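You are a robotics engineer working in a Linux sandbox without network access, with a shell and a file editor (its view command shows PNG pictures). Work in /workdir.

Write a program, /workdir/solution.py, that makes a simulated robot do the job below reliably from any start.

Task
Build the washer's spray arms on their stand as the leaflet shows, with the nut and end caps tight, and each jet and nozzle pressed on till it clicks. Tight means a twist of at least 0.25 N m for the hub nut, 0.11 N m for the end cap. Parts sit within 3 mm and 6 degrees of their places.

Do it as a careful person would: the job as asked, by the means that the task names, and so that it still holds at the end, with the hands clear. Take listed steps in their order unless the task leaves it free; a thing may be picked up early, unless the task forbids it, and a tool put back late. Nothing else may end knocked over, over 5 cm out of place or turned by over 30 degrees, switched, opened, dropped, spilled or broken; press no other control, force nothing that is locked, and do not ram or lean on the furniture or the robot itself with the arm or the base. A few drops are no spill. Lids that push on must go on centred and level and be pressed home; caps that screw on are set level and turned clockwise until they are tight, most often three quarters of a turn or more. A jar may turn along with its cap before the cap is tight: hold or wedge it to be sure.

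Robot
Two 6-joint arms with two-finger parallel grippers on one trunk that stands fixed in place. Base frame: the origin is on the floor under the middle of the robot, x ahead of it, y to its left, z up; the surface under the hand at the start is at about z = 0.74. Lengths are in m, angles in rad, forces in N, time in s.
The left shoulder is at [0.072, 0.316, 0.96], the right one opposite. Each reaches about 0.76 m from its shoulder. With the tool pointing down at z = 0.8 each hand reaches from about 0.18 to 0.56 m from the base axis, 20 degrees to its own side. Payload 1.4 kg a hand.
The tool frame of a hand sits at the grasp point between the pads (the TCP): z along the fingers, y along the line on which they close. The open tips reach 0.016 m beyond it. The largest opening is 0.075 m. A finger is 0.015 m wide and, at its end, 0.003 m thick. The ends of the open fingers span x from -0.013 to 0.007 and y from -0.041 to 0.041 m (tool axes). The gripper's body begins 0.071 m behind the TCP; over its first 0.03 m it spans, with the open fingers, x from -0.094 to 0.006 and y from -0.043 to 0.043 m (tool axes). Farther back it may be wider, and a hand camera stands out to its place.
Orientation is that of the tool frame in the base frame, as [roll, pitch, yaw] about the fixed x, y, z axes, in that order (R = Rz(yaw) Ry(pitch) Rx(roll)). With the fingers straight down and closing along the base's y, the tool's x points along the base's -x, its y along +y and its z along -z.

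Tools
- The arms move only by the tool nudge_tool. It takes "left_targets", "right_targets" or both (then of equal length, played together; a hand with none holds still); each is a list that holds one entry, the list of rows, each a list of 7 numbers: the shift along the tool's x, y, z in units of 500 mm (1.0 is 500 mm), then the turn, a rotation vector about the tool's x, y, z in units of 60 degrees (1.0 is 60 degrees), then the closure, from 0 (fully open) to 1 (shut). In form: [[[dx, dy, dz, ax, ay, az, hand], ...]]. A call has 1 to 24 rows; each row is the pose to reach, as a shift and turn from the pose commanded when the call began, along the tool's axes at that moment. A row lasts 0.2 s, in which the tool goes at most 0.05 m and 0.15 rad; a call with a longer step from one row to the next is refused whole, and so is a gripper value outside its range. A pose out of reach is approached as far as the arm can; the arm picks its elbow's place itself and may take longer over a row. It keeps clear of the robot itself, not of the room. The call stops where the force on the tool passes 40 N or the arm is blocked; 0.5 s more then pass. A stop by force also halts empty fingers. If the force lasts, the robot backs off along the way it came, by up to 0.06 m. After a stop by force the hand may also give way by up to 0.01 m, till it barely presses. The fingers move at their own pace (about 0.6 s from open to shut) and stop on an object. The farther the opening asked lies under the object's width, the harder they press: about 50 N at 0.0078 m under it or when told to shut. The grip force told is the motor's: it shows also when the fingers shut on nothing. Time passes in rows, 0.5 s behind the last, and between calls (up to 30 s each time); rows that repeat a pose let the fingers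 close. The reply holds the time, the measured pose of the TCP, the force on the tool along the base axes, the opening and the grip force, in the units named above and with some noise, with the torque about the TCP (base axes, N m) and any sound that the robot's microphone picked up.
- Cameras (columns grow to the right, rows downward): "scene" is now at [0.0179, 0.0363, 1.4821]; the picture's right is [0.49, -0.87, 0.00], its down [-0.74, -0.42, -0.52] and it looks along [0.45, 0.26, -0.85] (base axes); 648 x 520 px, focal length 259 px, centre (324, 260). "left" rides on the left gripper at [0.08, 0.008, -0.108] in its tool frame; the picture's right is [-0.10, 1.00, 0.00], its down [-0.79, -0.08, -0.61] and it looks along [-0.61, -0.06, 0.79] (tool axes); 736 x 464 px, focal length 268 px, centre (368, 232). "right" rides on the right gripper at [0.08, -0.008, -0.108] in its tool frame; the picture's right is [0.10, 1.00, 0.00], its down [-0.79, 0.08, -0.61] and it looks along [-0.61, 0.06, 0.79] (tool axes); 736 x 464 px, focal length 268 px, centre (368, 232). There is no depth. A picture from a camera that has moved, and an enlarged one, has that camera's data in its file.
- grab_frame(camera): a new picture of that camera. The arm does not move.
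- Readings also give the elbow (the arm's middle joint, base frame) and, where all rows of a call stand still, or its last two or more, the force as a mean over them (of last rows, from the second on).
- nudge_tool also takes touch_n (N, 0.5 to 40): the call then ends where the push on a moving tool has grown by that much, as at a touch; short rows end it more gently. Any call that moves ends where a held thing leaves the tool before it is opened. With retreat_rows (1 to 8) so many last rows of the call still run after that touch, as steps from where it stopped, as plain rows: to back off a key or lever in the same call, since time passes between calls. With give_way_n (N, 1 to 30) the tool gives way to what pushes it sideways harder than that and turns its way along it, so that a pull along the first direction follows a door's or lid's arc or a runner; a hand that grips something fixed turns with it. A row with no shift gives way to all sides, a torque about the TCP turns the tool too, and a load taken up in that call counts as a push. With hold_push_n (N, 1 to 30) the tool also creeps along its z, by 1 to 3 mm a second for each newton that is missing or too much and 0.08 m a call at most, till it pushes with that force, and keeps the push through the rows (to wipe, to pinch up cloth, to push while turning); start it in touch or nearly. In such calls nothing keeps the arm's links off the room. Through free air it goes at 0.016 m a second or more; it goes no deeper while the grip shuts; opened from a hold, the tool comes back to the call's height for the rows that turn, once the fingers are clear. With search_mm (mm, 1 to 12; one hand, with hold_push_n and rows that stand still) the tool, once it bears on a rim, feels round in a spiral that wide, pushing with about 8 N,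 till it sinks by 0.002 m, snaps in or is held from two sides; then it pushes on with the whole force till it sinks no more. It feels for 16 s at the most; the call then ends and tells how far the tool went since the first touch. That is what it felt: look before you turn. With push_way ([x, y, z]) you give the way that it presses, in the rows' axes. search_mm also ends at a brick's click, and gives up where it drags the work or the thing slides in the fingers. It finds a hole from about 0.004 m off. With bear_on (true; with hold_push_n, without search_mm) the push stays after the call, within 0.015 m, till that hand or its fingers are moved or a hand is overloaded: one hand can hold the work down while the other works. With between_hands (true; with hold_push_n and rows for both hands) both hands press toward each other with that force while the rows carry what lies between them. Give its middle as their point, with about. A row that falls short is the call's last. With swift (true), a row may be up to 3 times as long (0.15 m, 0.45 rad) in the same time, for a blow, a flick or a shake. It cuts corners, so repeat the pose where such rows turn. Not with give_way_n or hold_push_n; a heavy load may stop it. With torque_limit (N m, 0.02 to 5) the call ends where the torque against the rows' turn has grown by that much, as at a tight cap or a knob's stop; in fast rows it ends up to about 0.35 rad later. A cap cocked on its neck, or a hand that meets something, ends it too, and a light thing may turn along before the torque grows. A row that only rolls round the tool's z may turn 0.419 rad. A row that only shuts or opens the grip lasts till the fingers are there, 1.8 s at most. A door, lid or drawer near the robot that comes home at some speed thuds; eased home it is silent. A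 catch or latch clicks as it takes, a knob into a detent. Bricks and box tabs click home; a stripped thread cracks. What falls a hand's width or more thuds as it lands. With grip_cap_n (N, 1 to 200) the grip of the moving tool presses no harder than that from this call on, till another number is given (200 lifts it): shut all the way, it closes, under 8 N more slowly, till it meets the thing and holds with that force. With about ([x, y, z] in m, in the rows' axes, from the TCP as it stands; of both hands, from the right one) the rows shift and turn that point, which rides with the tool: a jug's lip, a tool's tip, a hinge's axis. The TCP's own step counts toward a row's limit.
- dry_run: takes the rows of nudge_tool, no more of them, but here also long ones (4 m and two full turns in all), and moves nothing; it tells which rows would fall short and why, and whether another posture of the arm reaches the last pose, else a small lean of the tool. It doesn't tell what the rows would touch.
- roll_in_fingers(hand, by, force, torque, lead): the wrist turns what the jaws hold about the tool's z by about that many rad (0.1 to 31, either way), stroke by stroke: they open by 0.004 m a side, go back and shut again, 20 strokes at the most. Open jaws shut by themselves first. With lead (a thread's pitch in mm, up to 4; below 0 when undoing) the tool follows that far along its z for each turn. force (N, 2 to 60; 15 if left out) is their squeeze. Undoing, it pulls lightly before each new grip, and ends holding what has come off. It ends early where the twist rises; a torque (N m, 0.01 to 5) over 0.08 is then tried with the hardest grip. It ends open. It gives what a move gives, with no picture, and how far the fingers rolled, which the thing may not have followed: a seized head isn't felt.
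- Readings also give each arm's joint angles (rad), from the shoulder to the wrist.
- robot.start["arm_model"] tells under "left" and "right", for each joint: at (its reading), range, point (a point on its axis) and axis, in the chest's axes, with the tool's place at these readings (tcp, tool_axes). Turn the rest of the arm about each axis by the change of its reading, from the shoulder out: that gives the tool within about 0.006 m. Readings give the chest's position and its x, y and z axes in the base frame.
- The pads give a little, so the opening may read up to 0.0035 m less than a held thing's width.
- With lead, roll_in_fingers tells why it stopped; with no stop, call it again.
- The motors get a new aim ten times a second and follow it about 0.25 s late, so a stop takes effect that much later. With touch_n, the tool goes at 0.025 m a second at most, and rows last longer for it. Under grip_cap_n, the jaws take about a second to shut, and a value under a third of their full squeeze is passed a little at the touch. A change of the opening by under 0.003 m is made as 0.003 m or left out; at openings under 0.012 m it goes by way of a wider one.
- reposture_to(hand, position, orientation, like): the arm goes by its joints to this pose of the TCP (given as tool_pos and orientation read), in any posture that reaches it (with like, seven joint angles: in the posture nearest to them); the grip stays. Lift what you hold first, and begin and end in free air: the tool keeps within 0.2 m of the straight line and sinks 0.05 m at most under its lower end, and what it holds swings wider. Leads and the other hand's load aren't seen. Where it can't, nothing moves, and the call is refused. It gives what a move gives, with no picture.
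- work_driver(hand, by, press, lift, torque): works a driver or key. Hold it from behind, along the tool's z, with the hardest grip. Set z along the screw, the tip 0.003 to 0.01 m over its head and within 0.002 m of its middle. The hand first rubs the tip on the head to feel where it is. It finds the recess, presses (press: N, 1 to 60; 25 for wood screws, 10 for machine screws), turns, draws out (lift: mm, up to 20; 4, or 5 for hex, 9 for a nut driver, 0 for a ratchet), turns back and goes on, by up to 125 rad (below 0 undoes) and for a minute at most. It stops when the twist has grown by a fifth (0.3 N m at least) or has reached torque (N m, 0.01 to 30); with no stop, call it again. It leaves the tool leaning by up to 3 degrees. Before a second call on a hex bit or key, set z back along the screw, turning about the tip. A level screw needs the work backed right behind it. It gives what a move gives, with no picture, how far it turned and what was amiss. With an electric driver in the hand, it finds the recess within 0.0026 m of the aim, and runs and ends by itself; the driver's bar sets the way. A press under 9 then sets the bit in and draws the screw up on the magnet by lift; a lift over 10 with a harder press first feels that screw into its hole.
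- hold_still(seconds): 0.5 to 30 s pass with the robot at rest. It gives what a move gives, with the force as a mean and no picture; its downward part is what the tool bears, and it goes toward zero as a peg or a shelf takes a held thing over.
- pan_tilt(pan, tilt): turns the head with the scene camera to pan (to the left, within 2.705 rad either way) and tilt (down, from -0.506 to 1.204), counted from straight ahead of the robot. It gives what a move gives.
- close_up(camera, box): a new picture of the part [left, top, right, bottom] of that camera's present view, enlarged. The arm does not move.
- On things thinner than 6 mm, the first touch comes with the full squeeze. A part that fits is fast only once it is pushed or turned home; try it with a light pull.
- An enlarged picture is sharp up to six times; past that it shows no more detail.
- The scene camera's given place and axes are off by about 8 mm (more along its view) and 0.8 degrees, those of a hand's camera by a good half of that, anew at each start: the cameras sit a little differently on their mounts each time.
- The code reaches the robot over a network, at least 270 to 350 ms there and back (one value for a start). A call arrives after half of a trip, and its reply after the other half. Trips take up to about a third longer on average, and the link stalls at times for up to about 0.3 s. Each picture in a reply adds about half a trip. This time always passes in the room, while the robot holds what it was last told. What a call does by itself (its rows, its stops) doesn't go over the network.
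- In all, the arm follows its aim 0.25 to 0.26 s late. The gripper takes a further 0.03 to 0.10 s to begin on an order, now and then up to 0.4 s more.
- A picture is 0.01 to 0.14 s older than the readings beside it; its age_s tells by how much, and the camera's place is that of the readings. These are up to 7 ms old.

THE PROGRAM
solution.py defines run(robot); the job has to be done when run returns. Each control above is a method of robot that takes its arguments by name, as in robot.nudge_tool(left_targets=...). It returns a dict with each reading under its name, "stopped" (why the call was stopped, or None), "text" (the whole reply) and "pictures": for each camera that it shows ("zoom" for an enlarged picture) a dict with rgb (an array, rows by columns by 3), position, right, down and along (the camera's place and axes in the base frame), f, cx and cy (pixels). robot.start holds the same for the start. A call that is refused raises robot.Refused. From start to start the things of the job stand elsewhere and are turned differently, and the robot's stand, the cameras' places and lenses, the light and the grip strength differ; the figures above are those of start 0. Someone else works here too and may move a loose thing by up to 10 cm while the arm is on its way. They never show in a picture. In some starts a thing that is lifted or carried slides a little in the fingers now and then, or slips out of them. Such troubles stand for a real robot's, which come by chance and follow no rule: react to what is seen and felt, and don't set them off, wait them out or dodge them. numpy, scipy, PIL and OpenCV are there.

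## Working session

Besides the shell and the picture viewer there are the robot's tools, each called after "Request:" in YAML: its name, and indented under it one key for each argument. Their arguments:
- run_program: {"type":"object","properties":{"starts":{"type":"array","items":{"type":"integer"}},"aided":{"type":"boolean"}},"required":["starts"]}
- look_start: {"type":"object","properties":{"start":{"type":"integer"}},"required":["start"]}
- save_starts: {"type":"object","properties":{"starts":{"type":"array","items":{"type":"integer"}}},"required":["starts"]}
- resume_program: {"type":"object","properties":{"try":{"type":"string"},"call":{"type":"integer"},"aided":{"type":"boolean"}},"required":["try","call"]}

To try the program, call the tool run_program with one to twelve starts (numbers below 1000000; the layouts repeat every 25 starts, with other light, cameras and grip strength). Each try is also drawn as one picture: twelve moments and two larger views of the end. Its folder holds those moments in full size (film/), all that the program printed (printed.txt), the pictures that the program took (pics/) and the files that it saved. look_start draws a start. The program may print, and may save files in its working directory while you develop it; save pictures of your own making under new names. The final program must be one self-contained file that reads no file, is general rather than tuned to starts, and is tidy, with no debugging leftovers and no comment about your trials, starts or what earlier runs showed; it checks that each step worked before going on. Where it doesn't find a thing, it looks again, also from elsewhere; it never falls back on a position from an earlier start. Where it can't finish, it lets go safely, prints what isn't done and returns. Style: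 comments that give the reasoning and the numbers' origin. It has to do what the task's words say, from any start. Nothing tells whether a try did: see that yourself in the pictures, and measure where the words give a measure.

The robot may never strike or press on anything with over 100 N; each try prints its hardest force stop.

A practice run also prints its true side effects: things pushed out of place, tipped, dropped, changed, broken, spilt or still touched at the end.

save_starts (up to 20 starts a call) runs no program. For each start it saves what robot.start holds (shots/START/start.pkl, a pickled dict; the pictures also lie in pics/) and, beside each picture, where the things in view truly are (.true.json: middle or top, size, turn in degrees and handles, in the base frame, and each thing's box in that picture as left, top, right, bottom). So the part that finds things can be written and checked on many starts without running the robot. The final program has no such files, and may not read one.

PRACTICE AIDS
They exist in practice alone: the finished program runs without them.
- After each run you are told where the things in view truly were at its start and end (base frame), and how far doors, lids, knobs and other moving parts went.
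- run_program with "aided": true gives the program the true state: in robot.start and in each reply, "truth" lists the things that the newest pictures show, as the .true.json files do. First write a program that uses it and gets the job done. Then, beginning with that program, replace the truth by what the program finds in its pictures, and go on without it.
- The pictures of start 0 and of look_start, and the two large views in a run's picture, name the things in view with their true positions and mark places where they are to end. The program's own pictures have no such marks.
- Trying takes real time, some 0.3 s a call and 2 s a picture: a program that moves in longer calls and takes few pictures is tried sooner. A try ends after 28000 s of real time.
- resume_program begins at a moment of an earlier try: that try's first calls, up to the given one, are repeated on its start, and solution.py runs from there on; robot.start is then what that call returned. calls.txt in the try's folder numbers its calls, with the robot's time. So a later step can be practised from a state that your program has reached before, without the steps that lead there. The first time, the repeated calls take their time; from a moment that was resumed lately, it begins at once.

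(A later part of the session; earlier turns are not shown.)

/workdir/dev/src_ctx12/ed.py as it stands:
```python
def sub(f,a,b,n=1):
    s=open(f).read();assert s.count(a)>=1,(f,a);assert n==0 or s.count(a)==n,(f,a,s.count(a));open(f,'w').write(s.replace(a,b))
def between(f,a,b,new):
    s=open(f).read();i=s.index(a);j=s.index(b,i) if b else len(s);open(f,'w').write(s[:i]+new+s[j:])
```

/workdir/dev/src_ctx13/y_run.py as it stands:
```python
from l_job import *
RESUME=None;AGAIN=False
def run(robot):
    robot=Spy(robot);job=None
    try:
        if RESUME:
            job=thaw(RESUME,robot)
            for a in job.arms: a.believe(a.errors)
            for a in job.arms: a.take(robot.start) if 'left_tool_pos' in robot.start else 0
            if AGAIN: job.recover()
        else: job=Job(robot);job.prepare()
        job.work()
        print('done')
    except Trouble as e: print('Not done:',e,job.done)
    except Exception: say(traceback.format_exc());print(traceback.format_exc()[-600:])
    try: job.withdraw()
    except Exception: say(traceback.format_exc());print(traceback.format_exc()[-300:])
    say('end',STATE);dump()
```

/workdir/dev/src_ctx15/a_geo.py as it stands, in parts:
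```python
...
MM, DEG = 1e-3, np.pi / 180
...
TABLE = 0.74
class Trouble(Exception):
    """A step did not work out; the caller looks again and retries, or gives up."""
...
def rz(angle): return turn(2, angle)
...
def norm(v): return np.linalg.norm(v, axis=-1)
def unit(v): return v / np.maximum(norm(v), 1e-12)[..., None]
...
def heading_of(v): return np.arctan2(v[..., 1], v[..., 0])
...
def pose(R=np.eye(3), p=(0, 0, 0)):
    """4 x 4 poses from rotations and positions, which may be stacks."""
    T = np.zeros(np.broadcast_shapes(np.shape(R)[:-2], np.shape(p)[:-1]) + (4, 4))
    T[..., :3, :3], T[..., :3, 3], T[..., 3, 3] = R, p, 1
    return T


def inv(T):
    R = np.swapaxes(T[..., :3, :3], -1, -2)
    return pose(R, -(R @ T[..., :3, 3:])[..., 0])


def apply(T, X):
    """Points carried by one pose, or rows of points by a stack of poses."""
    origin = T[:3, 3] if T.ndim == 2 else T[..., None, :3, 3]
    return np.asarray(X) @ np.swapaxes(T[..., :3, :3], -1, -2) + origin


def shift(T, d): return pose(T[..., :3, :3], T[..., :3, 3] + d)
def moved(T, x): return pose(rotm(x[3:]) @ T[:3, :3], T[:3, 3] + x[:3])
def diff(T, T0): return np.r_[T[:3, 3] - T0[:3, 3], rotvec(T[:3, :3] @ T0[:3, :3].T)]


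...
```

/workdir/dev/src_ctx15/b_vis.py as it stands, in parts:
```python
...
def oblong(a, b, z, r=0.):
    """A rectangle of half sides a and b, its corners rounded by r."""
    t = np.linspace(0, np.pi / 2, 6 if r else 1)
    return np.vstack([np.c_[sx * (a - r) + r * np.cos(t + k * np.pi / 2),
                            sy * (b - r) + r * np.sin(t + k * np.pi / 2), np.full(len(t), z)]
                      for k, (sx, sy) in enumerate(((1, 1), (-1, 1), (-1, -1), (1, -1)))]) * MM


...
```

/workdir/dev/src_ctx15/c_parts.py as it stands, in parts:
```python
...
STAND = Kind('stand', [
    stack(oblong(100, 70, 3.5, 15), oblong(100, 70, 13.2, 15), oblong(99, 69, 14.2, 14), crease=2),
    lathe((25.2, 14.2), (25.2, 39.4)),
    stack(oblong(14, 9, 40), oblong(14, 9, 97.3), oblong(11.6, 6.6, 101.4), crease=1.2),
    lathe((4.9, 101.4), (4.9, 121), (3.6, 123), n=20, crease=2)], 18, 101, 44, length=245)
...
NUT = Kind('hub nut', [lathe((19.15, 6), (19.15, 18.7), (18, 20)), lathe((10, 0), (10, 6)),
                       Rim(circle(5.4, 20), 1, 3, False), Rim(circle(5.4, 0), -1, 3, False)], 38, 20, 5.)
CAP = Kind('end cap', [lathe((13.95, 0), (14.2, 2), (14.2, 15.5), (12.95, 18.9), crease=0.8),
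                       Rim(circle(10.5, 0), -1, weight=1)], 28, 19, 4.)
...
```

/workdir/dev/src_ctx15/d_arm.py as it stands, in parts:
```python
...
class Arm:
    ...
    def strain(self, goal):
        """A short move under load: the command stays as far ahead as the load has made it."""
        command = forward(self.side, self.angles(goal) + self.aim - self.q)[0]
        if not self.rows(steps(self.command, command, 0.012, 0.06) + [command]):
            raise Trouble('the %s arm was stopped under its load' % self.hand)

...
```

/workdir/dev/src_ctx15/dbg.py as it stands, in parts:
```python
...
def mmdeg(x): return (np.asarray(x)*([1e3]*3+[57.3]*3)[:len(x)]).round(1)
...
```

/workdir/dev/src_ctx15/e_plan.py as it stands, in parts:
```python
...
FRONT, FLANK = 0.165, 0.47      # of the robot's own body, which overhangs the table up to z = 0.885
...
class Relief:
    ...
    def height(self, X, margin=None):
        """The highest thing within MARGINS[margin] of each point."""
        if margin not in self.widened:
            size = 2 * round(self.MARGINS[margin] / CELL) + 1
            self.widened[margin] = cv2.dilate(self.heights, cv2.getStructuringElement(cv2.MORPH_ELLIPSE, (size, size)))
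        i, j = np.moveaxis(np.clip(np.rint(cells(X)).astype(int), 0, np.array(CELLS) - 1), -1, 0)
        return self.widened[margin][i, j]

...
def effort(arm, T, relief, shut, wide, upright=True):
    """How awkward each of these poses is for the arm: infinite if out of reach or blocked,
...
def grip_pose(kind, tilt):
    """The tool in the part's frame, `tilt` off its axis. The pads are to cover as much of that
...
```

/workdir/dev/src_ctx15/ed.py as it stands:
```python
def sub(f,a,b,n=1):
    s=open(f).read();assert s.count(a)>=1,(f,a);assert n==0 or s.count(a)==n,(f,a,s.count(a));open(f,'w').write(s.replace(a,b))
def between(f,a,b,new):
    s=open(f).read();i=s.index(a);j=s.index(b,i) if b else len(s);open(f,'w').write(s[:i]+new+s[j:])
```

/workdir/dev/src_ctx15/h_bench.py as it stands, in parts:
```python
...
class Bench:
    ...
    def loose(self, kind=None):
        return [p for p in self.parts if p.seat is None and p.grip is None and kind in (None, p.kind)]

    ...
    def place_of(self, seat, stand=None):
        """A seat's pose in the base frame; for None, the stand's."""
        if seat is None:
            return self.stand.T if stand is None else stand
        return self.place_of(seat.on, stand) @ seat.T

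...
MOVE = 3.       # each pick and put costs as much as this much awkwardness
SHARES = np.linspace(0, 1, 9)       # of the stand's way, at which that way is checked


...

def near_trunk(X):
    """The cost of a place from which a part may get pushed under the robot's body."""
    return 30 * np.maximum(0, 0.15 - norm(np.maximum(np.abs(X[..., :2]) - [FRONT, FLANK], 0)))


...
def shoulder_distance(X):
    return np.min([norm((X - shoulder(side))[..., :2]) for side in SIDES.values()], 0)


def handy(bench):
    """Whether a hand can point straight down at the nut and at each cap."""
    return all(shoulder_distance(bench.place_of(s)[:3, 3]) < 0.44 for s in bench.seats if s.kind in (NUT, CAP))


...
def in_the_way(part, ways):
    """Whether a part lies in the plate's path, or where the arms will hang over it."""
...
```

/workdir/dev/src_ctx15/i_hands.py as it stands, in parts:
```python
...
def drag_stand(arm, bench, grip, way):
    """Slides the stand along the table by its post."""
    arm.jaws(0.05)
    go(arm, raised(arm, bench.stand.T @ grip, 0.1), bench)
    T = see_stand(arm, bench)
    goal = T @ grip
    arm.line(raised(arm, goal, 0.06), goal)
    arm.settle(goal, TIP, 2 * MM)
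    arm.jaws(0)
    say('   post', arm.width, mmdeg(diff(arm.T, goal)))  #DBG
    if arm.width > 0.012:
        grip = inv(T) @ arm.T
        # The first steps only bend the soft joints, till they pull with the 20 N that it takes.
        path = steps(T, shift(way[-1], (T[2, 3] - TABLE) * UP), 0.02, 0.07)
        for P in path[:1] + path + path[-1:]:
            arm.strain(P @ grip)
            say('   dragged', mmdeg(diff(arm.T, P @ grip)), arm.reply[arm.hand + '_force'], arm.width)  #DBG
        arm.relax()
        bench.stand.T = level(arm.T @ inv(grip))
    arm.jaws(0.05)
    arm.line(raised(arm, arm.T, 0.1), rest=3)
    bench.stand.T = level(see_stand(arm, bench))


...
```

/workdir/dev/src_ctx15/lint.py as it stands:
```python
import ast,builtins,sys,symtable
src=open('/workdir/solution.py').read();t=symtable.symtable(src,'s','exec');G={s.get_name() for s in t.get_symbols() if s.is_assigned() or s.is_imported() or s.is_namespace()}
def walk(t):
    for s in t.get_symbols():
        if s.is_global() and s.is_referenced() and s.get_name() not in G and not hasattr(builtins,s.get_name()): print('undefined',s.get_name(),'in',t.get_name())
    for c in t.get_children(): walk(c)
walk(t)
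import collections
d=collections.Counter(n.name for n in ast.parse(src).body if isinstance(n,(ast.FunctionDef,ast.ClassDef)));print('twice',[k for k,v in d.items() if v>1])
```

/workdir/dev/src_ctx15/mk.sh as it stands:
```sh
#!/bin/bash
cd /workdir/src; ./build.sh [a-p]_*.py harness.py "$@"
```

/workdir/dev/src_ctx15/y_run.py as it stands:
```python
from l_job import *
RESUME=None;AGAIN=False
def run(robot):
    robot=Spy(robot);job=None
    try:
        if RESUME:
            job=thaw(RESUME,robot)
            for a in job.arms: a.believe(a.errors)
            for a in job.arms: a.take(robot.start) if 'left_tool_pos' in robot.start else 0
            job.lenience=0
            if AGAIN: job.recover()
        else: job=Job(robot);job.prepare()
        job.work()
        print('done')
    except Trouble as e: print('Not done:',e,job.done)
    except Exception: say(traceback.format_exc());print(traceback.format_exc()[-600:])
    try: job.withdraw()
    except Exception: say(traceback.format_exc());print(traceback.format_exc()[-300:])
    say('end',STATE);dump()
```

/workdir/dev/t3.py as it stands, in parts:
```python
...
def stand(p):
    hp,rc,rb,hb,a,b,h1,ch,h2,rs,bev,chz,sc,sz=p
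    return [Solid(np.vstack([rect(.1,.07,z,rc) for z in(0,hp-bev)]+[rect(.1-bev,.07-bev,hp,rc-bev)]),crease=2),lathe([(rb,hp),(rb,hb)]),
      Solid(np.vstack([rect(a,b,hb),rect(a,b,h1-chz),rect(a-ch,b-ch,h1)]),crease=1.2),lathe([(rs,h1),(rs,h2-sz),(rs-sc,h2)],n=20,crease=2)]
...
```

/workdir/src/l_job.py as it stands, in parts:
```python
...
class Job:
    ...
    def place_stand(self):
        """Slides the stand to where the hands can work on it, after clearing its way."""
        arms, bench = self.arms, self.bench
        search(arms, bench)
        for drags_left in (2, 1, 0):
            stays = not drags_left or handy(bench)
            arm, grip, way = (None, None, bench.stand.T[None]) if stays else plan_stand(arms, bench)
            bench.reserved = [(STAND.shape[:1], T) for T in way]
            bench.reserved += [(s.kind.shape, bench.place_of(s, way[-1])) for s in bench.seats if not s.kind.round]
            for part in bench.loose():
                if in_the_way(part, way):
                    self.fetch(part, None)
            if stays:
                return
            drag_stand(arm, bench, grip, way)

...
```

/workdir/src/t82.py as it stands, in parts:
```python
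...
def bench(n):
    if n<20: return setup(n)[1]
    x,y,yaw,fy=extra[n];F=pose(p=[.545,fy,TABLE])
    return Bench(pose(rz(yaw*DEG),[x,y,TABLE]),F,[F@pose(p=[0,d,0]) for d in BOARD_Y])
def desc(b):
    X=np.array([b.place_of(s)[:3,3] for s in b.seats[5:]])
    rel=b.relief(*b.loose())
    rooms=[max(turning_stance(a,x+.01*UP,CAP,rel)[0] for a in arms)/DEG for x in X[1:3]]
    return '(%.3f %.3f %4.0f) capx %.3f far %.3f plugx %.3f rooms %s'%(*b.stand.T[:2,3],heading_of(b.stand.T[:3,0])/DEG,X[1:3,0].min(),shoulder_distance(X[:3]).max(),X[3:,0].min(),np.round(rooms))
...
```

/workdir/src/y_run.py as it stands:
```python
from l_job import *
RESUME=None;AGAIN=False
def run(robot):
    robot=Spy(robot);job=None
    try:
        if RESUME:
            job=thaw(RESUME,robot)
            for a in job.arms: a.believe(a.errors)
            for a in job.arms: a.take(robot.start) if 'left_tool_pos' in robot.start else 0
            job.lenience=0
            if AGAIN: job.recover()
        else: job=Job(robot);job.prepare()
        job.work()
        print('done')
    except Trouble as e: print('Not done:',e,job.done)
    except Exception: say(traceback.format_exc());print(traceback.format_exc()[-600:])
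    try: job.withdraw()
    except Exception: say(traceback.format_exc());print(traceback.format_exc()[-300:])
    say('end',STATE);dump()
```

```bash
cd /workdir/src; cat > /tmp/e.py <<'EOF'
from ed import *
f='h_bench.py'
sub(f,'''def near_trunk(X):
    """The cost of a place from which a part may get pushed under the robot's body."""
    return 30 * np.maximum(0, 0.15 - norm(np.maximum(np.abs(X[..., :2]) - [FRONT, FLANK], 0)))
''','''def trunk_distance(X):
    return norm(np.maximum(np.abs(X[..., :2]) - [FRONT, FLANK], 0))


def near_trunk(X):
    """The cost of a place from which a part may get pushed under the robot's body."""
    return 30 * np.maximum(0, 0.15 - trunk_distance(X))
''')
between(f,'def handy(bench):','    for part in bench.loose():\n        cost += (1.','''def spare_room(bench, stand):
    """How far the seats from the nut on lie inside the space in which a hand can work on them.
    To screw, it has to point straight down and roll, which by the arm's model it can from 0.21
    to 0.445 m from its shoulder and from 70 mm off the robot's body. A plug allows some slant."""
    rooms = []
    for seat in bench.seats[5:]:
        X = bench.place_of(seat, stand)[..., :3, 3]
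        near, far, off = (0.21, 0.445, 0.07) if seat.kind in (NUT, CAP) else (0.15, 0.5, 0.05)
        rooms += [shoulder_distance(X) - near, far - shoulder_distance(X), trunk_distance(X) - off]
    return np.array(rooms)


def plan_stand(arms, bench):
    """Gives the arm, its grip on the post, and the stand's poses on the way to a place that has
    room to spare. The fingers can turn the stand only while it slides, by about 3 rad a metre,
    so a large turn takes a detour; the way is then its first leg."""
    start, plate = bench.stand.T, oblong(100, 70, 0, 15)
    plate, relief = np.vstack([plate, (plate + np.roll(plate, 1, 0)) / 2]), bench.relief(*bench.loose(), bench.stand)
    blocked = lambda poses: relief.height(apply(poses, plate), 2).max(-1) > TABLE + MM
    turns = np.arange(-80, 81, 5) * DEG
    x, y, yaw = (a.ravel() for a in np.meshgrid(np.arange(0.24, 0.5, 0.01), np.arange(-0.2, 0.21, 0.02), turns))
    goals = pose(rz(yaw) @ start[:3, :3], np.c_[x, y + start[1, 3], np.full(len(x), TABLE)])

    def leg(T, turned):
        """The cost of a slide between each goal and T, at which the stand is turned so far."""
        length, angle = norm((goals - T)[:, :3, 3]), np.abs(yaw - turned)
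        return np.where(angle < np.minimum(3 * length, 41 * DEG), 2 * angle ** 2 + 2 * length, np.inf)

    # A slide ends some 12 mm off its aim; each 12 mm to spare make another one that much less likely.
    stay = np.where(blocked(goals), np.inf, 2 * np.exp(-spare_room(bench, goals) / 0.012).sum(0))
    ends = [np.where(yaw == a, stay, np.inf).argmin() for a in turns]
    onward = np.min([1 + leg(goals[i], yaw[i]) + stay[i] for i in ends], 0)
    cost = leg(start, 0) + np.minimum(stay, onward)
    goals, yaw, cost = (a[np.isfinite(cost)] for a in (goals, yaw, cost))
    ways = pose(rz(yaw[:, None] * SHARES) @ start[:3, :3],
                start[:3, 3] + (goals[:, None, :3, 3] - start[:3, 3]) * SHARES[:, None])
    cost[blocked(ways[:, 2:]).any(1)] = np.inf
''')
f='l_job.py'
sub(f,'for drags_left in (2, 1, 0):','for drags_left in range(5, -1, -1):')
sub(f,'stays = not drags_left or handy(bench)','stays = not drags_left or spare_room(bench, bench.stand.T).min() > 0')
f='i_hands.py'
sub(f,'''            say('   dragged', mmdeg(diff(arm.T, P @ grip)), arm.reply[arm.hand + '_force'], arm.width)  #DBG
''','''            say('   dragged', mmdeg(diff(arm.T, P @ grip)), arm.reply[arm.hand + '_force'], arm.width)  #DBG
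        for _ in range(3):
            if norm((path[-1] @ grip - arm.T)[:2, 3]) > 0.01:
                arm.strain(path[-1] @ grip)
                say('   dragged on', mmdeg(diff(arm.T, P @ grip)), arm.reply[arm.hand + '_force'], arm.width)  #DBG
''')
EOF
PYTHONPATH=. python /tmp/e.py; sed -n '/^def plan_stand/,/^def in_the_way/p' h_bench.py | tail -22
cat > t83.py <<'EOF'
from t82 import *
rng=np.random.default_rng(int(sys.argv[1]));noise=float(sys.argv[2])
for n in range(25):
    b=bench(n);print(n,'start',desc(b)[:19],end=' ')
    for k in range(5):
        if spare_room(b,b.stand.T).min()>0: break
        t=time.time()
        try: arm,grip,way=plan_stand(arms,b)
        except Trouble as e: print('  ',e);break
        t=time.time()-t
        d=diff(way[-1],b.stand.T);big=abs(d[5])/.6
        d[5]*=1-noise*rng.uniform(0,.35)*big;d[:2]+=noise*(rng.normal(0,.004+.008*big,2)-unit(d[:2])*rng.uniform(0,.005+.015*big))
        m=sum(in_the_way(p,way) for p in b.loose());b.parts=[p for p in b.parts if not in_the_way(p,way)]
        b.stand.T=moved(b.stand.T,d);print('\n    ->' if k else '->',arm.hand[0],desc(b),m,'%.1fs'%t,end='')
    print('  ok' if spare_room(b,b.stand.T).min()>0 else '  ---- NOT')
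EOF
python t83.py 0 0
```

```text
    stay = np.where(blocked(goals), np.inf, 2 * np.exp(-spare_room(bench, goals) / 0.012).sum(0))
    ends = [np.where(yaw == a, stay, np.inf).argmin() for a in turns]
    onward = np.min([1 + leg(goals[i], yaw[i]) + stay[i] for i in ends], 0)
    cost = leg(start, 0) + np.minimum(stay, onward)
    goals, yaw, cost = (a[np.isfinite(cost)] for a in (goals, yaw, cost))
    ways = pose(rz(yaw[:, None] * SHARES) @ start[:3, :3],
                start[:3, 3] + (goals[:, None, :3, 3] - start[:3, 3]) * SHARES[:, None])
    cost[blocked(ways[:, 2:]).any(1)] = np.inf
    for part in bench.loose():
        cost += (1. if part.kind.round else 4.) * in_the_way(part, ways)
    for way in ways[np.argsort(cost)[:min(200, np.isfinite(cost).sum())]]:
        options = []
        for arm, quarter, tilt in itertools.product(arms, range(4), np.arange(0, 50, 5) * DEG):
            grip = pose(rz(quarter * np.pi / 2)) @ grip_pose(STAND, tilt)
            options.append((effort(arm, way @ grip, relief, 0.018, 0.05).max() + tilt + quarter % 2, arm, grip))
        total, arm, grip = min(options, key=first)
        if total < 5:
            return arm, grip, way
    raise Trouble('found no place for the stand within reach')


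def in_the_way(part, ways):
0 start (0.564 0.246  114)  -> l (0.380 0.206   89) capx 0.377 far 0.401 plugx 0.261 rooms [230. 230.] 0 0.9s  ok
1 start (0.458 0.048  108)  -> l (0.360 0.048  108) capx 0.313 far 0.402 plugx 0.247 rooms [230. 240.] 0 0.6s  ok
2 start (0.504 0.137  115)  -> l (0.470 0.117  115) capx 0.407 far 0.549 plugx 0.362 rooms [  0. 230.] 1 0.7s
    -> l (0.470 0.117  115) capx 0.407 far 0.549 plugx 0.362 rooms [  0. 230.] 0 0.7s
    -> l (0.470 0.117  115) capx 0.407 far 0.549 plugx 0.362 rooms [  0. 230.] 0 0.6s
    -> l (0.470 0.117  115) capx 0.407 far 0.549 plugx 0.362 rooms [  0. 230.] 0 0.6s
    -> l (0.470 0.117  115) capx 0.407 far 0.549 plugx 0.362 rooms [  0. 230.] 0 0.7s  ---- NOT
3 start (0.506 0.055  106)  -> l (0.370 0.115   86) capx 0.360 far 0.399 plugx 0.251 rooms [230. 230.] 0 0.7s  ok
4 start (0.537 0.110   28)  -> l (0.360 0.090   53) capx 0.268 far 0.402 plugx 0.265 rooms [175. 230.] 0 0.8s  ok
5 start (0.540 0.124  171)  -> l (0.360 0.144  141) capx 0.241 far 0.488 plugx 0.284 rooms [65. 75.] 0 0.8s
    -> l (0.420 0.124  131) capx 0.320 far 0.544 plugx 0.331 rooms [  0. 240.] 0 0.6s
    -> l (0.420 0.124  131) capx 0.320 far 0.544 plugx 0.331 rooms [  0. 240.] 0 0.6s
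    -> l (0.420 0.124  131) capx 0.320 far 0.544 plugx 0.331 rooms [  0. 240.] 0 0.6s
    -> l (0.420 0.124  131) capx 0.320 far 0.544 plugx 0.331 rooms [  0. 240.] 0 0.6s  ---- NOT
6 start (0.388 0.434  141)  -> l (0.350 0.434  136) capx 0.241 far 0.400 plugx 0.267 rooms [230. 235.] 1 0.5s  ok
7 start (0.526 -0.192   67) -> r (0.340 -0.212   72) capx 0.292 far 0.402 plugx 0.227 rooms [240. 230.] 0 0.8s  ok
8 start (0.513 -0.080   29) -> r (0.450 -0.080   39) capx 0.333 far 0.581 plugx 0.374 rooms [240.   0.] 0 0.7s
    -> r (0.390 -0.100   49) capx 0.291 far 0.515 plugx 0.300 rooms [235.  25.] 0 0.6s
    -> r (0.360 -0.100   54) capx 0.272 far 0.477 plugx 0.263 rooms [215.  95.] 0 0.5s
    -> r (0.330 -0.100   59) capx 0.253 far 0.439 plugx 0.227 rooms [ 95. 230.] 0 0.6s
    -> r (0.330 -0.100   59) capx 0.253 far 0.439 plugx 0.227 rooms [ 95. 230.] 0 0.5s  ---- NOT
9 start (0.480 0.163  111)  -> l (0.350 0.203  111) capx 0.296 far 0.419 plugx 0.239 rooms [230. 240.] 0 0.7s  ok
10 start (0.463 0.146   18)  -> l (0.340 0.146   38) capx 0.220 far 0.405 plugx 0.263 rooms [ 15. 230.] 0 0.7s
    -> l (0.370 0.186   43) capx 0.258 far 0.422 plugx 0.289 rooms [175. 230.] 0 0.6s  ok
11 start (0.498 0.087  107)  -> l (0.330 0.107  112) capx 0.273 far 0.422 plugx 0.220 rooms [230. 220.] 0 0.7s  ok
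12 start (0.526 -0.184  130) -> r (0.370 -0.164  125) capx 0.282 far 0.398 plugx 0.273 rooms [230. 190.] 0 0.8s  ok
13 start (0.510 -0.185  125) -> r (0.390 -0.205  125) capx 0.303 far 0.418 plugx 0.293 rooms [230. 230.] 0 0.7s  ok
14 start (0.468 0.100    0)  -> l (0.350 0.060   20) capx 0.207 far 0.471 plugx 0.258 rooms [  0. 230.] 0 0.6s
    -> l (0.440 0.100   35) capx 0.316 far 0.516 plugx 0.360 rooms [230.  25.] 0 0.6s
    -> l (0.360 0.140   45) capx 0.253 far 0.410 plugx 0.275 rooms [160. 230.] 0 0.6s  ok
15 start (0.526 0.137   37)  -> l (0.370 0.137   47) capx 0.266 far 0.417 plugx 0.283 rooms [170. 230.] 0 0.7s  ok
16 start (0.552 0.101   45)  -> l (0.360 0.121   60) capx 0.283 far 0.380 plugx 0.257 rooms [185. 230.] 0 0.9s  ok
17 start (0.542 0.146   21)  -> l (0.360 0.126   51) capx 0.265 far 0.399 plugx 0.267 rooms [170. 230.] 0 0.7s  ok
18 start (0.543 0.085   55)  -> r (0.350 0.065   50) capx 0.252 far 0.405 plugx 0.259 rooms [165. 230.] 0 0.8s  ok
19 start (0.511 0.150   40)  -> l (0.360 0.110   55) capx 0.272 far 0.393 plugx 0.263 rooms [175. 230.] 0 0.7s  ok
20 start (0.511 0.090  -23)  -> l (0.410 0.150  -43) capx 0.299 far 0.526 plugx 0.329 rooms [240.  10.] 0 0.3s
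    -> l (0.350 0.030  -63) capx 0.281 far 0.408 plugx 0.244 rooms [210. 230.] 0 0.2s  ok
21 start (0.463 0.146   -7)  -> l (0.330 0.026   18) capx 0.185 far 0.473 plugx 0.237 rooms [  0. 230.] 0 0.3s
    -> l (0.370 0.206   48) capx 0.268 far 0.412 plugx 0.281 rooms [185. 230.] 0 0.3s  ok
22 start (0.503 0.102  103)  -> l (0.360 0.082  103) capx 0.326 far 0.408 plugx 0.244 rooms [230. 240.] 0 0.3s  ok
23 start (0.432 0.124  -41)  -> l (0.350 0.024  -61) capx 0.276 far 0.411 plugx 0.246 rooms [205. 230.] 0 0.3s  ok
24 start (0.507 0.254 -122)  -> l (0.380 0.234 -117) capx 0.311 far 0.395 plugx 0.274 rooms [230. 230.] 0 0.3s  ok
```

```bash
cd /workdir/src; cat > /tmp/e.py <<'EOF'
from ed import *
f='h_bench.py'
between(f,'    # A slide ends some 12 mm off','    cost = leg(start, 0)','''    # A slide ends some 10 mm off its aim; each 10 mm to spare make another one that much less likely.
    stay = np.where(blocked(goals), np.inf, 4 * np.exp(-spare_room(bench, goals) / 0.01).sum(0))
    ends = [np.where(yaw == a, stay, np.inf).argmin() for a in turns]
    onward = np.min([MOVE + leg(goals[i], yaw[i]) + stay[i] for i in ends], 0)
    onward[np.abs(yaw) < 14 * DEG] = np.inf
''')
EOF
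PYTHONPATH=. python /tmp/e.py; python t83.py 0 0 | cut -c1-130; python t83.py 1 1 | cut -c1-130 | grep -v "start.*ok"
```

```text
0 start (0.564 0.246  114)  -> l (0.380 0.206   89) capx 0.377 far 0.401 plugx 0.261 rooms [230. 230.] 0 0.7s  ok
1 start (0.458 0.048  108)  -> l (0.360 0.048  108) capx 0.313 far 0.402 plugx 0.247 rooms [230. 240.] 0 0.5s  ok
2 start (0.504 0.137  115)  -> l (0.360 0.097  100) capx 0.335 far 0.409 plugx 0.243 rooms [230. 240.] 2 0.6s  ok
3 start (0.506 0.055  106)  -> l (0.370 0.115   86) capx 0.360 far 0.399 plugx 0.251 rooms [230. 230.] 0 0.5s  ok
4 start (0.537 0.110   28)  -> l (0.360 0.090   53) capx 0.268 far 0.402 plugx 0.265 rooms [175. 230.] 0 0.6s  ok
5 start (0.540 0.124  171)  -> l (0.360 0.144  141) capx 0.241 far 0.488 plugx 0.284 rooms [65. 75.] 0 0.6s
    -> l (0.490 0.124  126) capx 0.400 far 0.600 plugx 0.394 rooms [  0. 230.] 0 0.4s
    -> l (0.350 0.164  106) capx 0.307 far 0.436 plugx 0.236 rooms [230. 240.] 1 0.6s  ok
6 start (0.388 0.434  141)  -> l (0.350 0.434  136) capx 0.241 far 0.400 plugx 0.267 rooms [230. 235.] 1 0.4s  ok
7 start (0.526 -0.192   67) -> r (0.380 -0.252   77) capx 0.345 far 0.405 plugx 0.264 rooms [235. 230.] 1 0.6s  ok
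8 start (0.513 -0.080   29) -> r (0.420 -0.100   44) capx 0.311 far 0.553 plugx 0.337 rooms [240.   0.] 0 0.7s
    -> r (0.330 -0.100   59) capx 0.253 far 0.439 plugx 0.227 rooms [ 95. 230.] 0 0.4s
    -> r (0.340 -0.160   69) capx 0.287 far 0.437 plugx 0.229 rooms [240. 230.] 0 0.4s  ok
9 start (0.480 0.163  111)  -> l (0.350 0.203  111) capx 0.296 far 0.419 plugx 0.239 rooms [230. 240.] 0 0.5s  ok
10 start (0.463 0.146   18)  -> l (0.330 0.126   38) capx 0.210 far 0.398 plugx 0.253 rooms [  0. 230.] 0 0.5s
    -> l (0.370 0.186   48) capx 0.268 far 0.412 plugx 0.282 rooms [180. 230.] 0 0.4s  ok
11 start (0.498 0.087  107)  -> l (0.350 0.067   87) capx 0.343 far 0.372 plugx 0.231 rooms [230. 230.] 1 0.5s  ok
12 start (0.526 -0.184  130) -> r (0.370 -0.164  125) capx 0.282 far 0.398 plugx 0.273 rooms [230. 190.] 0 0.5s  ok
13 start (0.510 -0.185  125) -> r (0.390 -0.205  125) capx 0.303 far 0.418 plugx 0.293 rooms [230. 230.] 0 0.6s  ok
14 start (0.468 0.100    0)  -> l (0.320 -0.020   15) capx 0.173 far 0.494 plugx 0.226 rooms [ 0. 55.] 0 0.5s
    -> l (0.370 0.140   40) capx 0.254 far 0.430 plugx 0.293 rooms [165. 230.] 0 0.4s  ok
15 start (0.526 0.137   37)  -> l (0.360 0.117   57) capx 0.277 far 0.387 plugx 0.260 rooms [180. 230.] 0 0.5s  ok
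16 start (0.552 0.101   45)  -> l (0.360 0.121   60) capx 0.283 far 0.380 plugx 0.257 rooms [185. 230.] 0 0.7s  ok
17 start (0.542 0.146   21)  -> l (0.360 0.126   51) capx 0.265 far 0.399 plugx 0.267 rooms [170. 230.] 0 0.6s  ok
18 start (0.543 0.085   55)  -> r (0.350 0.065   50) capx 0.252 far 0.405 plugx 0.259 rooms [165. 230.] 0 0.6s  ok
19 start (0.511 0.150   40)  -> l (0.360 0.110   55) capx 0.272 far 0.393 plugx 0.263 rooms [175. 230.] 0 0.6s  ok
20 start (0.511 0.090  -23)  -> l (0.410 0.150  -43) capx 0.299 far 0.526 plugx 0.329 rooms [240.  10.] 0 0.2s
    -> l (0.350 0.030  -63) capx 0.281 far 0.408 plugx 0.244 rooms [210. 230.] 0 0.2s  ok
21 start (0.463 0.146   -7)  -> l (0.330 0.026   18) capx 0.185 far 0.473 plugx 0.237 rooms [  0. 230.] 0 0.2s
    -> l (0.370 0.206   48) capx 0.268 far 0.412 plugx 0.281 rooms [185. 230.] 0 0.2s  ok
22 start (0.503 0.102  103)  -> l (0.370 0.182   88) capx 0.365 far 0.407 plugx 0.251 rooms [230. 230.] 0 0.2s  ok
23 start (0.432 0.124  -41)  -> l (0.350 0.024  -61) capx 0.276 far 0.411 plugx 0.246 rooms [205. 230.] 0 0.2s  ok
24 start (0.507 0.254 -122)  -> l (0.380 0.234 -117) capx 0.311 far 0.395 plugx 0.274 rooms [230. 230.] 0 0.2s  ok
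5 start (0.540 0.124  171)  -> l (0.375 0.156  148) capx 0.245 far 0.497 plugx 0.291 rooms [50. 80.] 0 0.6s
    -> l (0.443 0.136  135) capx 0.334 far 0.561 plugx 0.359 rooms [  0. 240.] 0 0.4s
    -> l (0.339 0.152  121) capx 0.261 far 0.453 plugx 0.237 rooms [230.  80.] 0 0.4s
    -> l (0.445 0.136  134) capx 0.339 far 0.561 plugx 0.359 rooms [  0. 240.] 0 0.4s
    -> l (0.315 0.138  120) capx 0.239 far 0.443 plugx 0.212 rooms [230.  60.] 0 0.5s  ---- NOT
8 start (0.513 -0.080   29) -> r (0.429 -0.097   43) capx 0.317 far 0.564 plugx 0.348 rooms [240.   0.] 0 0.5s
    -> r (0.346 -0.091   56) capx 0.260 far 0.457 plugx 0.248 rooms [205. 230.] 0 0.5s
    -> r (0.301 -0.177   69) capx 0.246 far 0.397 plugx 0.190 rooms [ 60. 230.] 0 0.4s
    -> r (0.357 -0.110   79) capx 0.327 far 0.418 plugx 0.240 rooms [240. 230.] 0 0.4s  ok
10 start (0.463 0.146   18)  -> l (0.344 0.138   34) capx 0.218 far 0.418 plugx 0.263 rooms [ 15. 230.] 0 0.6s
    -> l (0.372 0.195   39) capx 0.253 far 0.431 plugx 0.296 rooms [175. 230.] 0 0.4s  ok
14 start (0.468 0.100    0)  -> l (0.327 -0.011   15) capx 0.180 far 0.496 plugx 0.232 rooms [ 0. 50.] 0 0.5s
    -> l (0.367 0.158   40) capx 0.250 far 0.427 plugx 0.291 rooms [160. 230.] 0 0.4s  ok
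20 start (0.511 0.090  -23)  -> l (0.421 0.137  -41) capx 0.307 far 0.543 plugx 0.342 rooms [240.   0.] 0 0.2s
    -> l (0.340 0.021  -58) capx 0.260 far 0.409 plugx 0.240 rooms [190. 230.] 0 0.2s  ok
21 start (0.463 0.146   -7)  -> l (0.324 0.017   16) capx 0.177 far 0.476 plugx 0.229 rooms [  0. 100.] 0 0.2s
    -> l (0.359 0.193   47) capx 0.255 far 0.404 plugx 0.273 rooms [175. 230.] 0 0.2s  ok
```

```bash
cd /workdir/src; cat > /tmp/e.py <<'EOF'
from ed import *
f='h_bench.py'
between(f,'def spare_room(bench, stand):','def in_the_way','''def spare_room(bench, stand):
    """How far the seats from the nut on lie inside the space in which a hand can work on them.
    To screw, it has to point straight down and roll by a radian at least, which by the arm's model
    it can from 0.19 to 0.46 m from its shoulder and from 72 mm off the robot's body. A plug
    allows some slant."""
    rooms = []
    for seat in bench.seats[5:]:
        X = bench.place_of(seat, stand)[..., :3, 3]
        near, far, off = (0.19, 0.46, 0.072) if seat.kind in (NUT, CAP) else (0.15, 0.5, 0.05)
        rooms += [shoulder_distance(X) - near, far - shoulder_distance(X), trunk_distance(X) - off]
    return np.array(rooms)


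def slides(A, B):
    """The stand's poses on straight ways between these stacks of poses."""
    shares, turned = np.linspace(0, 1, 9), heading_of((inv(A) @ B)[:, :3, 0])
    return shift(A[..., None, :, :] @ pose(rz(turned[:, None] * shares)), (B - A)[:, None, :3, 3] * shares[:, None])


def plan_stand(arms, bench, detours):
    """Gives the arm, its grip on the post, and the stand's poses on the way to a place that has
    room to spare. The fingers can turn the stand only while it slides, by about 3 rad a metre,
    so a large turn may take a detour; the way is then its first leg."""
    start, plate = bench.stand.T, oblong(100, 70, 0, 15)
    plate, relief = np.vstack([plate, (plate + np.roll(plate, 1, 0)) / 2]), bench.relief(*bench.loose(), bench.stand)
    blocked = lambda poses: relief.height(apply(poses, plate), 2).max(-1) > TABLE + MM
    turns = np.arange(-80, 81, 5) * DEG
    x, y, yaw = (a.ravel() for a in np.meshgrid(np.arange(0.24, 0.5, 0.01), np.arange(-0.2, 0.21, 0.02), turns))
    goals = pose(rz(yaw) @ start[:3, :3], np.c_[x, y + start[1, 3], np.full(len(x), TABLE)])

    def labour(T, turned):
        """The cost of a slide between each goal and T, at which the stand is turned so far."""
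        length, angle = norm((goals - T)[:, :3, 3]), np.abs(yaw - turned)
        return np.where(angle < np.minimum(3 * length, 41 * DEG), 2 * angle ** 2 + 2 * length, np.inf)

    def hindrance(ways):
        parts = sum((1. if part.kind.round else 4.) * in_the_way(part, ways) for part in bench.loose())
        return np.where(blocked(ways[:, 2:]).any(1), np.inf, parts)

    # A slide ends some 12 mm off its aim; each 12 mm to spare make a further one that much less likely.
    stay = np.where(blocked(goals), np.inf, 5 * np.exp(-spare_room(bench, goals) / 0.012).sum(0))
    near = np.flatnonzero(np.isfinite(labour(start, 0)))
    ways = slides(start, goals[near])
    there, onward = labour(start, 0)[near] + hindrance(ways), stay[near]
    for end in [np.where(yaw == a, stay, np.inf).argmin() for a in turns] * detours:
        rest = MOVE + labour(goals[end], yaw[end])[near] + stay[end]
        k = np.flatnonzero((rest < onward) & (there + rest < (there + onward).min()) & (np.abs(yaw[near]) > 14 * DEG))
        onward[k] = np.minimum(onward[k], rest[k] + hindrance(slides(goals[near[k]], goals[[end]])))
    cost = there + onward
    for way in ways[np.argsort(cost)[:min(200, np.isfinite(cost).sum())]]:
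        options = []
        for arm, quarter, tilt in itertools.product(arms, range(4), np.arange(0, 50, 5) * DEG):
            grip = pose(rz(quarter * np.pi / 2)) @ grip_pose(STAND, tilt)
            options.append((effort(arm, way @ grip, relief, 0.018, 0.05).max() + tilt + quarter % 2, arm, grip))
        total, arm, grip = min(options, key=first)
        if total < 5:
            return arm, grip, way
    raise Trouble('found no place for the stand within reach')


''')
sub(f,'''SHARES = np.linspace(0, 1, 9)       # of the stand's way, at which that way is checked
''','')
sub('l_job.py','plan_stand(arms, bench)','plan_stand(arms, bench, drags_left > 1)')
sub('t83.py','plan_stand(arms,b)','plan_stand(arms,b,k<4)')
EOF
PYTHONPATH=. python /tmp/e.py; python t83.py 0 0 | cut -c1-130; for s in 1 2; do python t83.py $s 1 | cut -c1-130 | grep -v "start.*ok" > /tmp/o$s.txt & done; wait; cat /tmp/o1.txt /tmp/o2.txt
```

```text
0 start (0.564 0.246  114)  -> l (0.380 0.206   89) capx 0.377 far 0.401 plugx 0.261 rooms [230. 230.] 0 0.9s  ok
1 start (0.458 0.048  108)  -> l (0.360 0.068  108) capx 0.313 far 0.413 plugx 0.247 rooms [230. 240.] 0 0.6s  ok
2 start (0.504 0.137  115)  -> l (0.360 0.097  100) capx 0.335 far 0.409 plugx 0.243 rooms [230. 240.] 2 0.7s  ok
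3 start (0.506 0.055  106)  -> l (0.370 0.115   86) capx 0.360 far 0.399 plugx 0.251 rooms [230. 230.] 0 0.7s  ok
4 start (0.537 0.110   28)  -> l (0.360 0.090   53) capx 0.268 far 0.402 plugx 0.265 rooms [175. 230.] 0 0.7s  ok
5 start (0.540 0.124  171)  -> l (0.370 0.164  141) capx 0.251 far 0.487 plugx 0.294 rooms [65. 75.] 0 0.8s
    -> l (0.350 0.044  121) capx 0.271 far 0.427 plugx 0.248 rooms [230. 200.] 2 0.6s  ok
6 start (0.388 0.434  141)    ok
7 start (0.526 -0.192   67) -> r (0.360 -0.192   67) capx 0.300 far 0.437 plugx 0.251 rooms [240. 230.] 0 0.7s  ok
8 start (0.513 -0.080   29) -> r (0.300 -0.160   64) capx 0.234 far 0.413 plugx 0.193 rooms [ 45. 230.] 0 0.7s
    -> r (0.370 -0.100   79) capx 0.342 far 0.421 plugx 0.253 rooms [240. 230.] 0 0.6s  ok
9 start (0.480 0.163  111)  -> l (0.360 0.203  116) capx 0.294 far 0.435 plugx 0.253 rooms [230. 240.] 0 0.6s  ok
10 start (0.463 0.146   18)  -> l (0.380 0.206   33) capx 0.252 far 0.448 plugx 0.298 rooms [175. 230.] 0 0.6s  ok
11 start (0.498 0.087  107)  -> l (0.340 0.107  117) capx 0.270 far 0.443 plugx 0.234 rooms [230. 215.] 0 0.7s  ok
12 start (0.526 -0.184  130) -> r (0.370 -0.164  125) capx 0.282 far 0.398 plugx 0.273 rooms [230. 190.] 0 0.7s  ok
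13 start (0.510 -0.185  125) -> r (0.390 -0.205  125) capx 0.303 far 0.418 plugx 0.293 rooms [230. 230.] 0 0.8s  ok
14 start (0.468 0.100    0)  -> l (0.320 0.060   25) capx 0.183 far 0.434 plugx 0.231 rooms [  0. 230.] 0 0.7s
    -> l (0.370 0.140   40) capx 0.254 far 0.430 plugx 0.293 rooms [165. 230.] 0 0.6s  ok
15 start (0.526 0.137   37)  -> l (0.370 0.137   47) capx 0.266 far 0.417 plugx 0.283 rooms [170. 230.] 0 0.8s  ok
16 start (0.552 0.101   45)  -> l (0.360 0.121   60) capx 0.283 far 0.380 plugx 0.257 rooms [185. 230.] 0 0.8s  ok
17 start (0.542 0.146   21)  -> l (0.360 0.126   51) capx 0.265 far 0.399 plugx 0.267 rooms [170. 230.] 0 0.8s  ok
18 start (0.543 0.085   55)  -> r (0.350 0.005   60) capx 0.274 far 0.414 plugx 0.247 rooms [195. 230.] 1 0.8s  ok
19 start (0.511 0.150   40)  -> l (0.360 0.110   55) capx 0.272 far 0.393 plugx 0.263 rooms [175. 230.] 0 0.7s  ok
20 start (0.511 0.090  -23)  -> l (0.340 0.050  -53) capx 0.249 far 0.436 plugx 0.245 rooms [185. 230.] 0 0.3s  ok
21 start (0.463 0.146   -7)  -> l (0.310 0.046   18) capx 0.165 far 0.446 plugx 0.217 rooms [  0. 230.] 0 0.3s
    -> l (0.380 0.206   48) capx 0.278 far 0.422 plugx 0.291 rooms [195. 230.] 0 0.3s  ok
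22 start (0.503 0.102  103)  -> l (0.380 0.182   88) capx 0.375 far 0.415 plugx 0.261 rooms [230. 230.] 0 0.3s  ok
23 start (0.432 0.124  -41)  -> l (0.350 0.024  -61) capx 0.276 far 0.411 plugx 0.246 rooms [205. 230.] 0 0.3s  ok
24 start (0.507 0.254 -122)  -> l (0.380 0.254 -117) capx 0.311 far 0.399 plugx 0.274 rooms [230. 230.] 0 0.3s  ok
5 start (0.540 0.124  171)  -> l (0.384 0.174  148) capx 0.255 far 0.498 plugx 0.301 rooms [50. 85.] 0 0.9s
    -> l (0.323 0.037  129) capx 0.226 far 0.421 plugx 0.231 rooms [230.  95.] 2 0.6s
    -> l (0.348 0.065  124) capx 0.262 far 0.444 plugx 0.249 rooms [230. 200.] 0 0.5s  ok
8 start (0.513 -0.080   29) -> r (0.292 -0.153   58) capx 0.211 far 0.417 plugx 0.191 rooms [  0. 230.] 0 0.8s
    -> r (0.339 -0.118   67) capx 0.280 far 0.438 plugx 0.230 rooms [230. 230.] 0 0.7s  ok
14 start (0.468 0.100    0)  -> l (0.328 0.066   23) capx 0.188 far 0.443 plugx 0.238 rooms [  0. 230.] 0 0.7s
    -> l (0.376 0.146   36) capx 0.254 far 0.443 plugx 0.297 rooms [165. 230.] 0 0.6s  ok
21 start (0.463 0.146   -7)  -> l (0.319 0.038   14) capx 0.172 far 0.465 plugx 0.224 rooms [  0. 230.] 0 0.3s
    -> l (0.385 0.202   40) capx 0.268 far 0.441 plugx 0.308 rooms [190. 230.] 0 0.3s  ok
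5 start (0.540 0.124  171)  -> l (0.386 0.164  145) capx 0.262 far 0.502 plugx 0.306 rooms [ 45. 100.] 0 0.9s
    -> l (0.350 0.071  126) capx 0.261 far 0.453 plugx 0.254 rooms [230. 200.] 2 0.6s  ok
8 start (0.513 -0.080   29) -> r (0.316 -0.155   56) capx 0.231 far 0.436 plugx 0.218 rooms [ 25. 230.] 0 0.9s
    -> r (0.343 -0.103   61) capx 0.269 far 0.448 plugx 0.239 rooms [215. 230.] 0 0.6s  ok
14 start (0.468 0.100    0)  -> l (0.318 0.058   24) capx 0.180 far 0.436 plugx 0.229 rooms [  0. 230.] 0 0.7s
    -> l (0.359 0.122   37) capx 0.238 far 0.429 plugx 0.281 rooms [150. 230.] 0 0.6s  ok
21 start (0.463 0.146   -7)  -> l (0.318 0.042   18) capx 0.174 far 0.455 plugx 0.225 rooms [  0. 230.] 0 0.3s
    -> l (0.373 0.207   48) capx 0.270 far 0.416 plugx 0.285 rooms [190. 230.] 0 0.3s  ok
```

```bash
cd /workdir/src; ./mk.sh y_run.py; python lint.py; cat s.sh
```

```text
twice []
#!/bin/bash
cd /workdir/runs; for d in $1_start*; do echo "== $d"; grep -n "SETBACK\|REFUSED\|NOT ON\|stopped\|out of reach\| rake \|thud\|Error" $d/out.txt | grep -v "torque" | sed 's/  */ /g; s/[(]\(.[a-z_]*.\), [0-9]*[)]/\1/g' | tr -d "'" | cut -c1-${W:-200}; done
```

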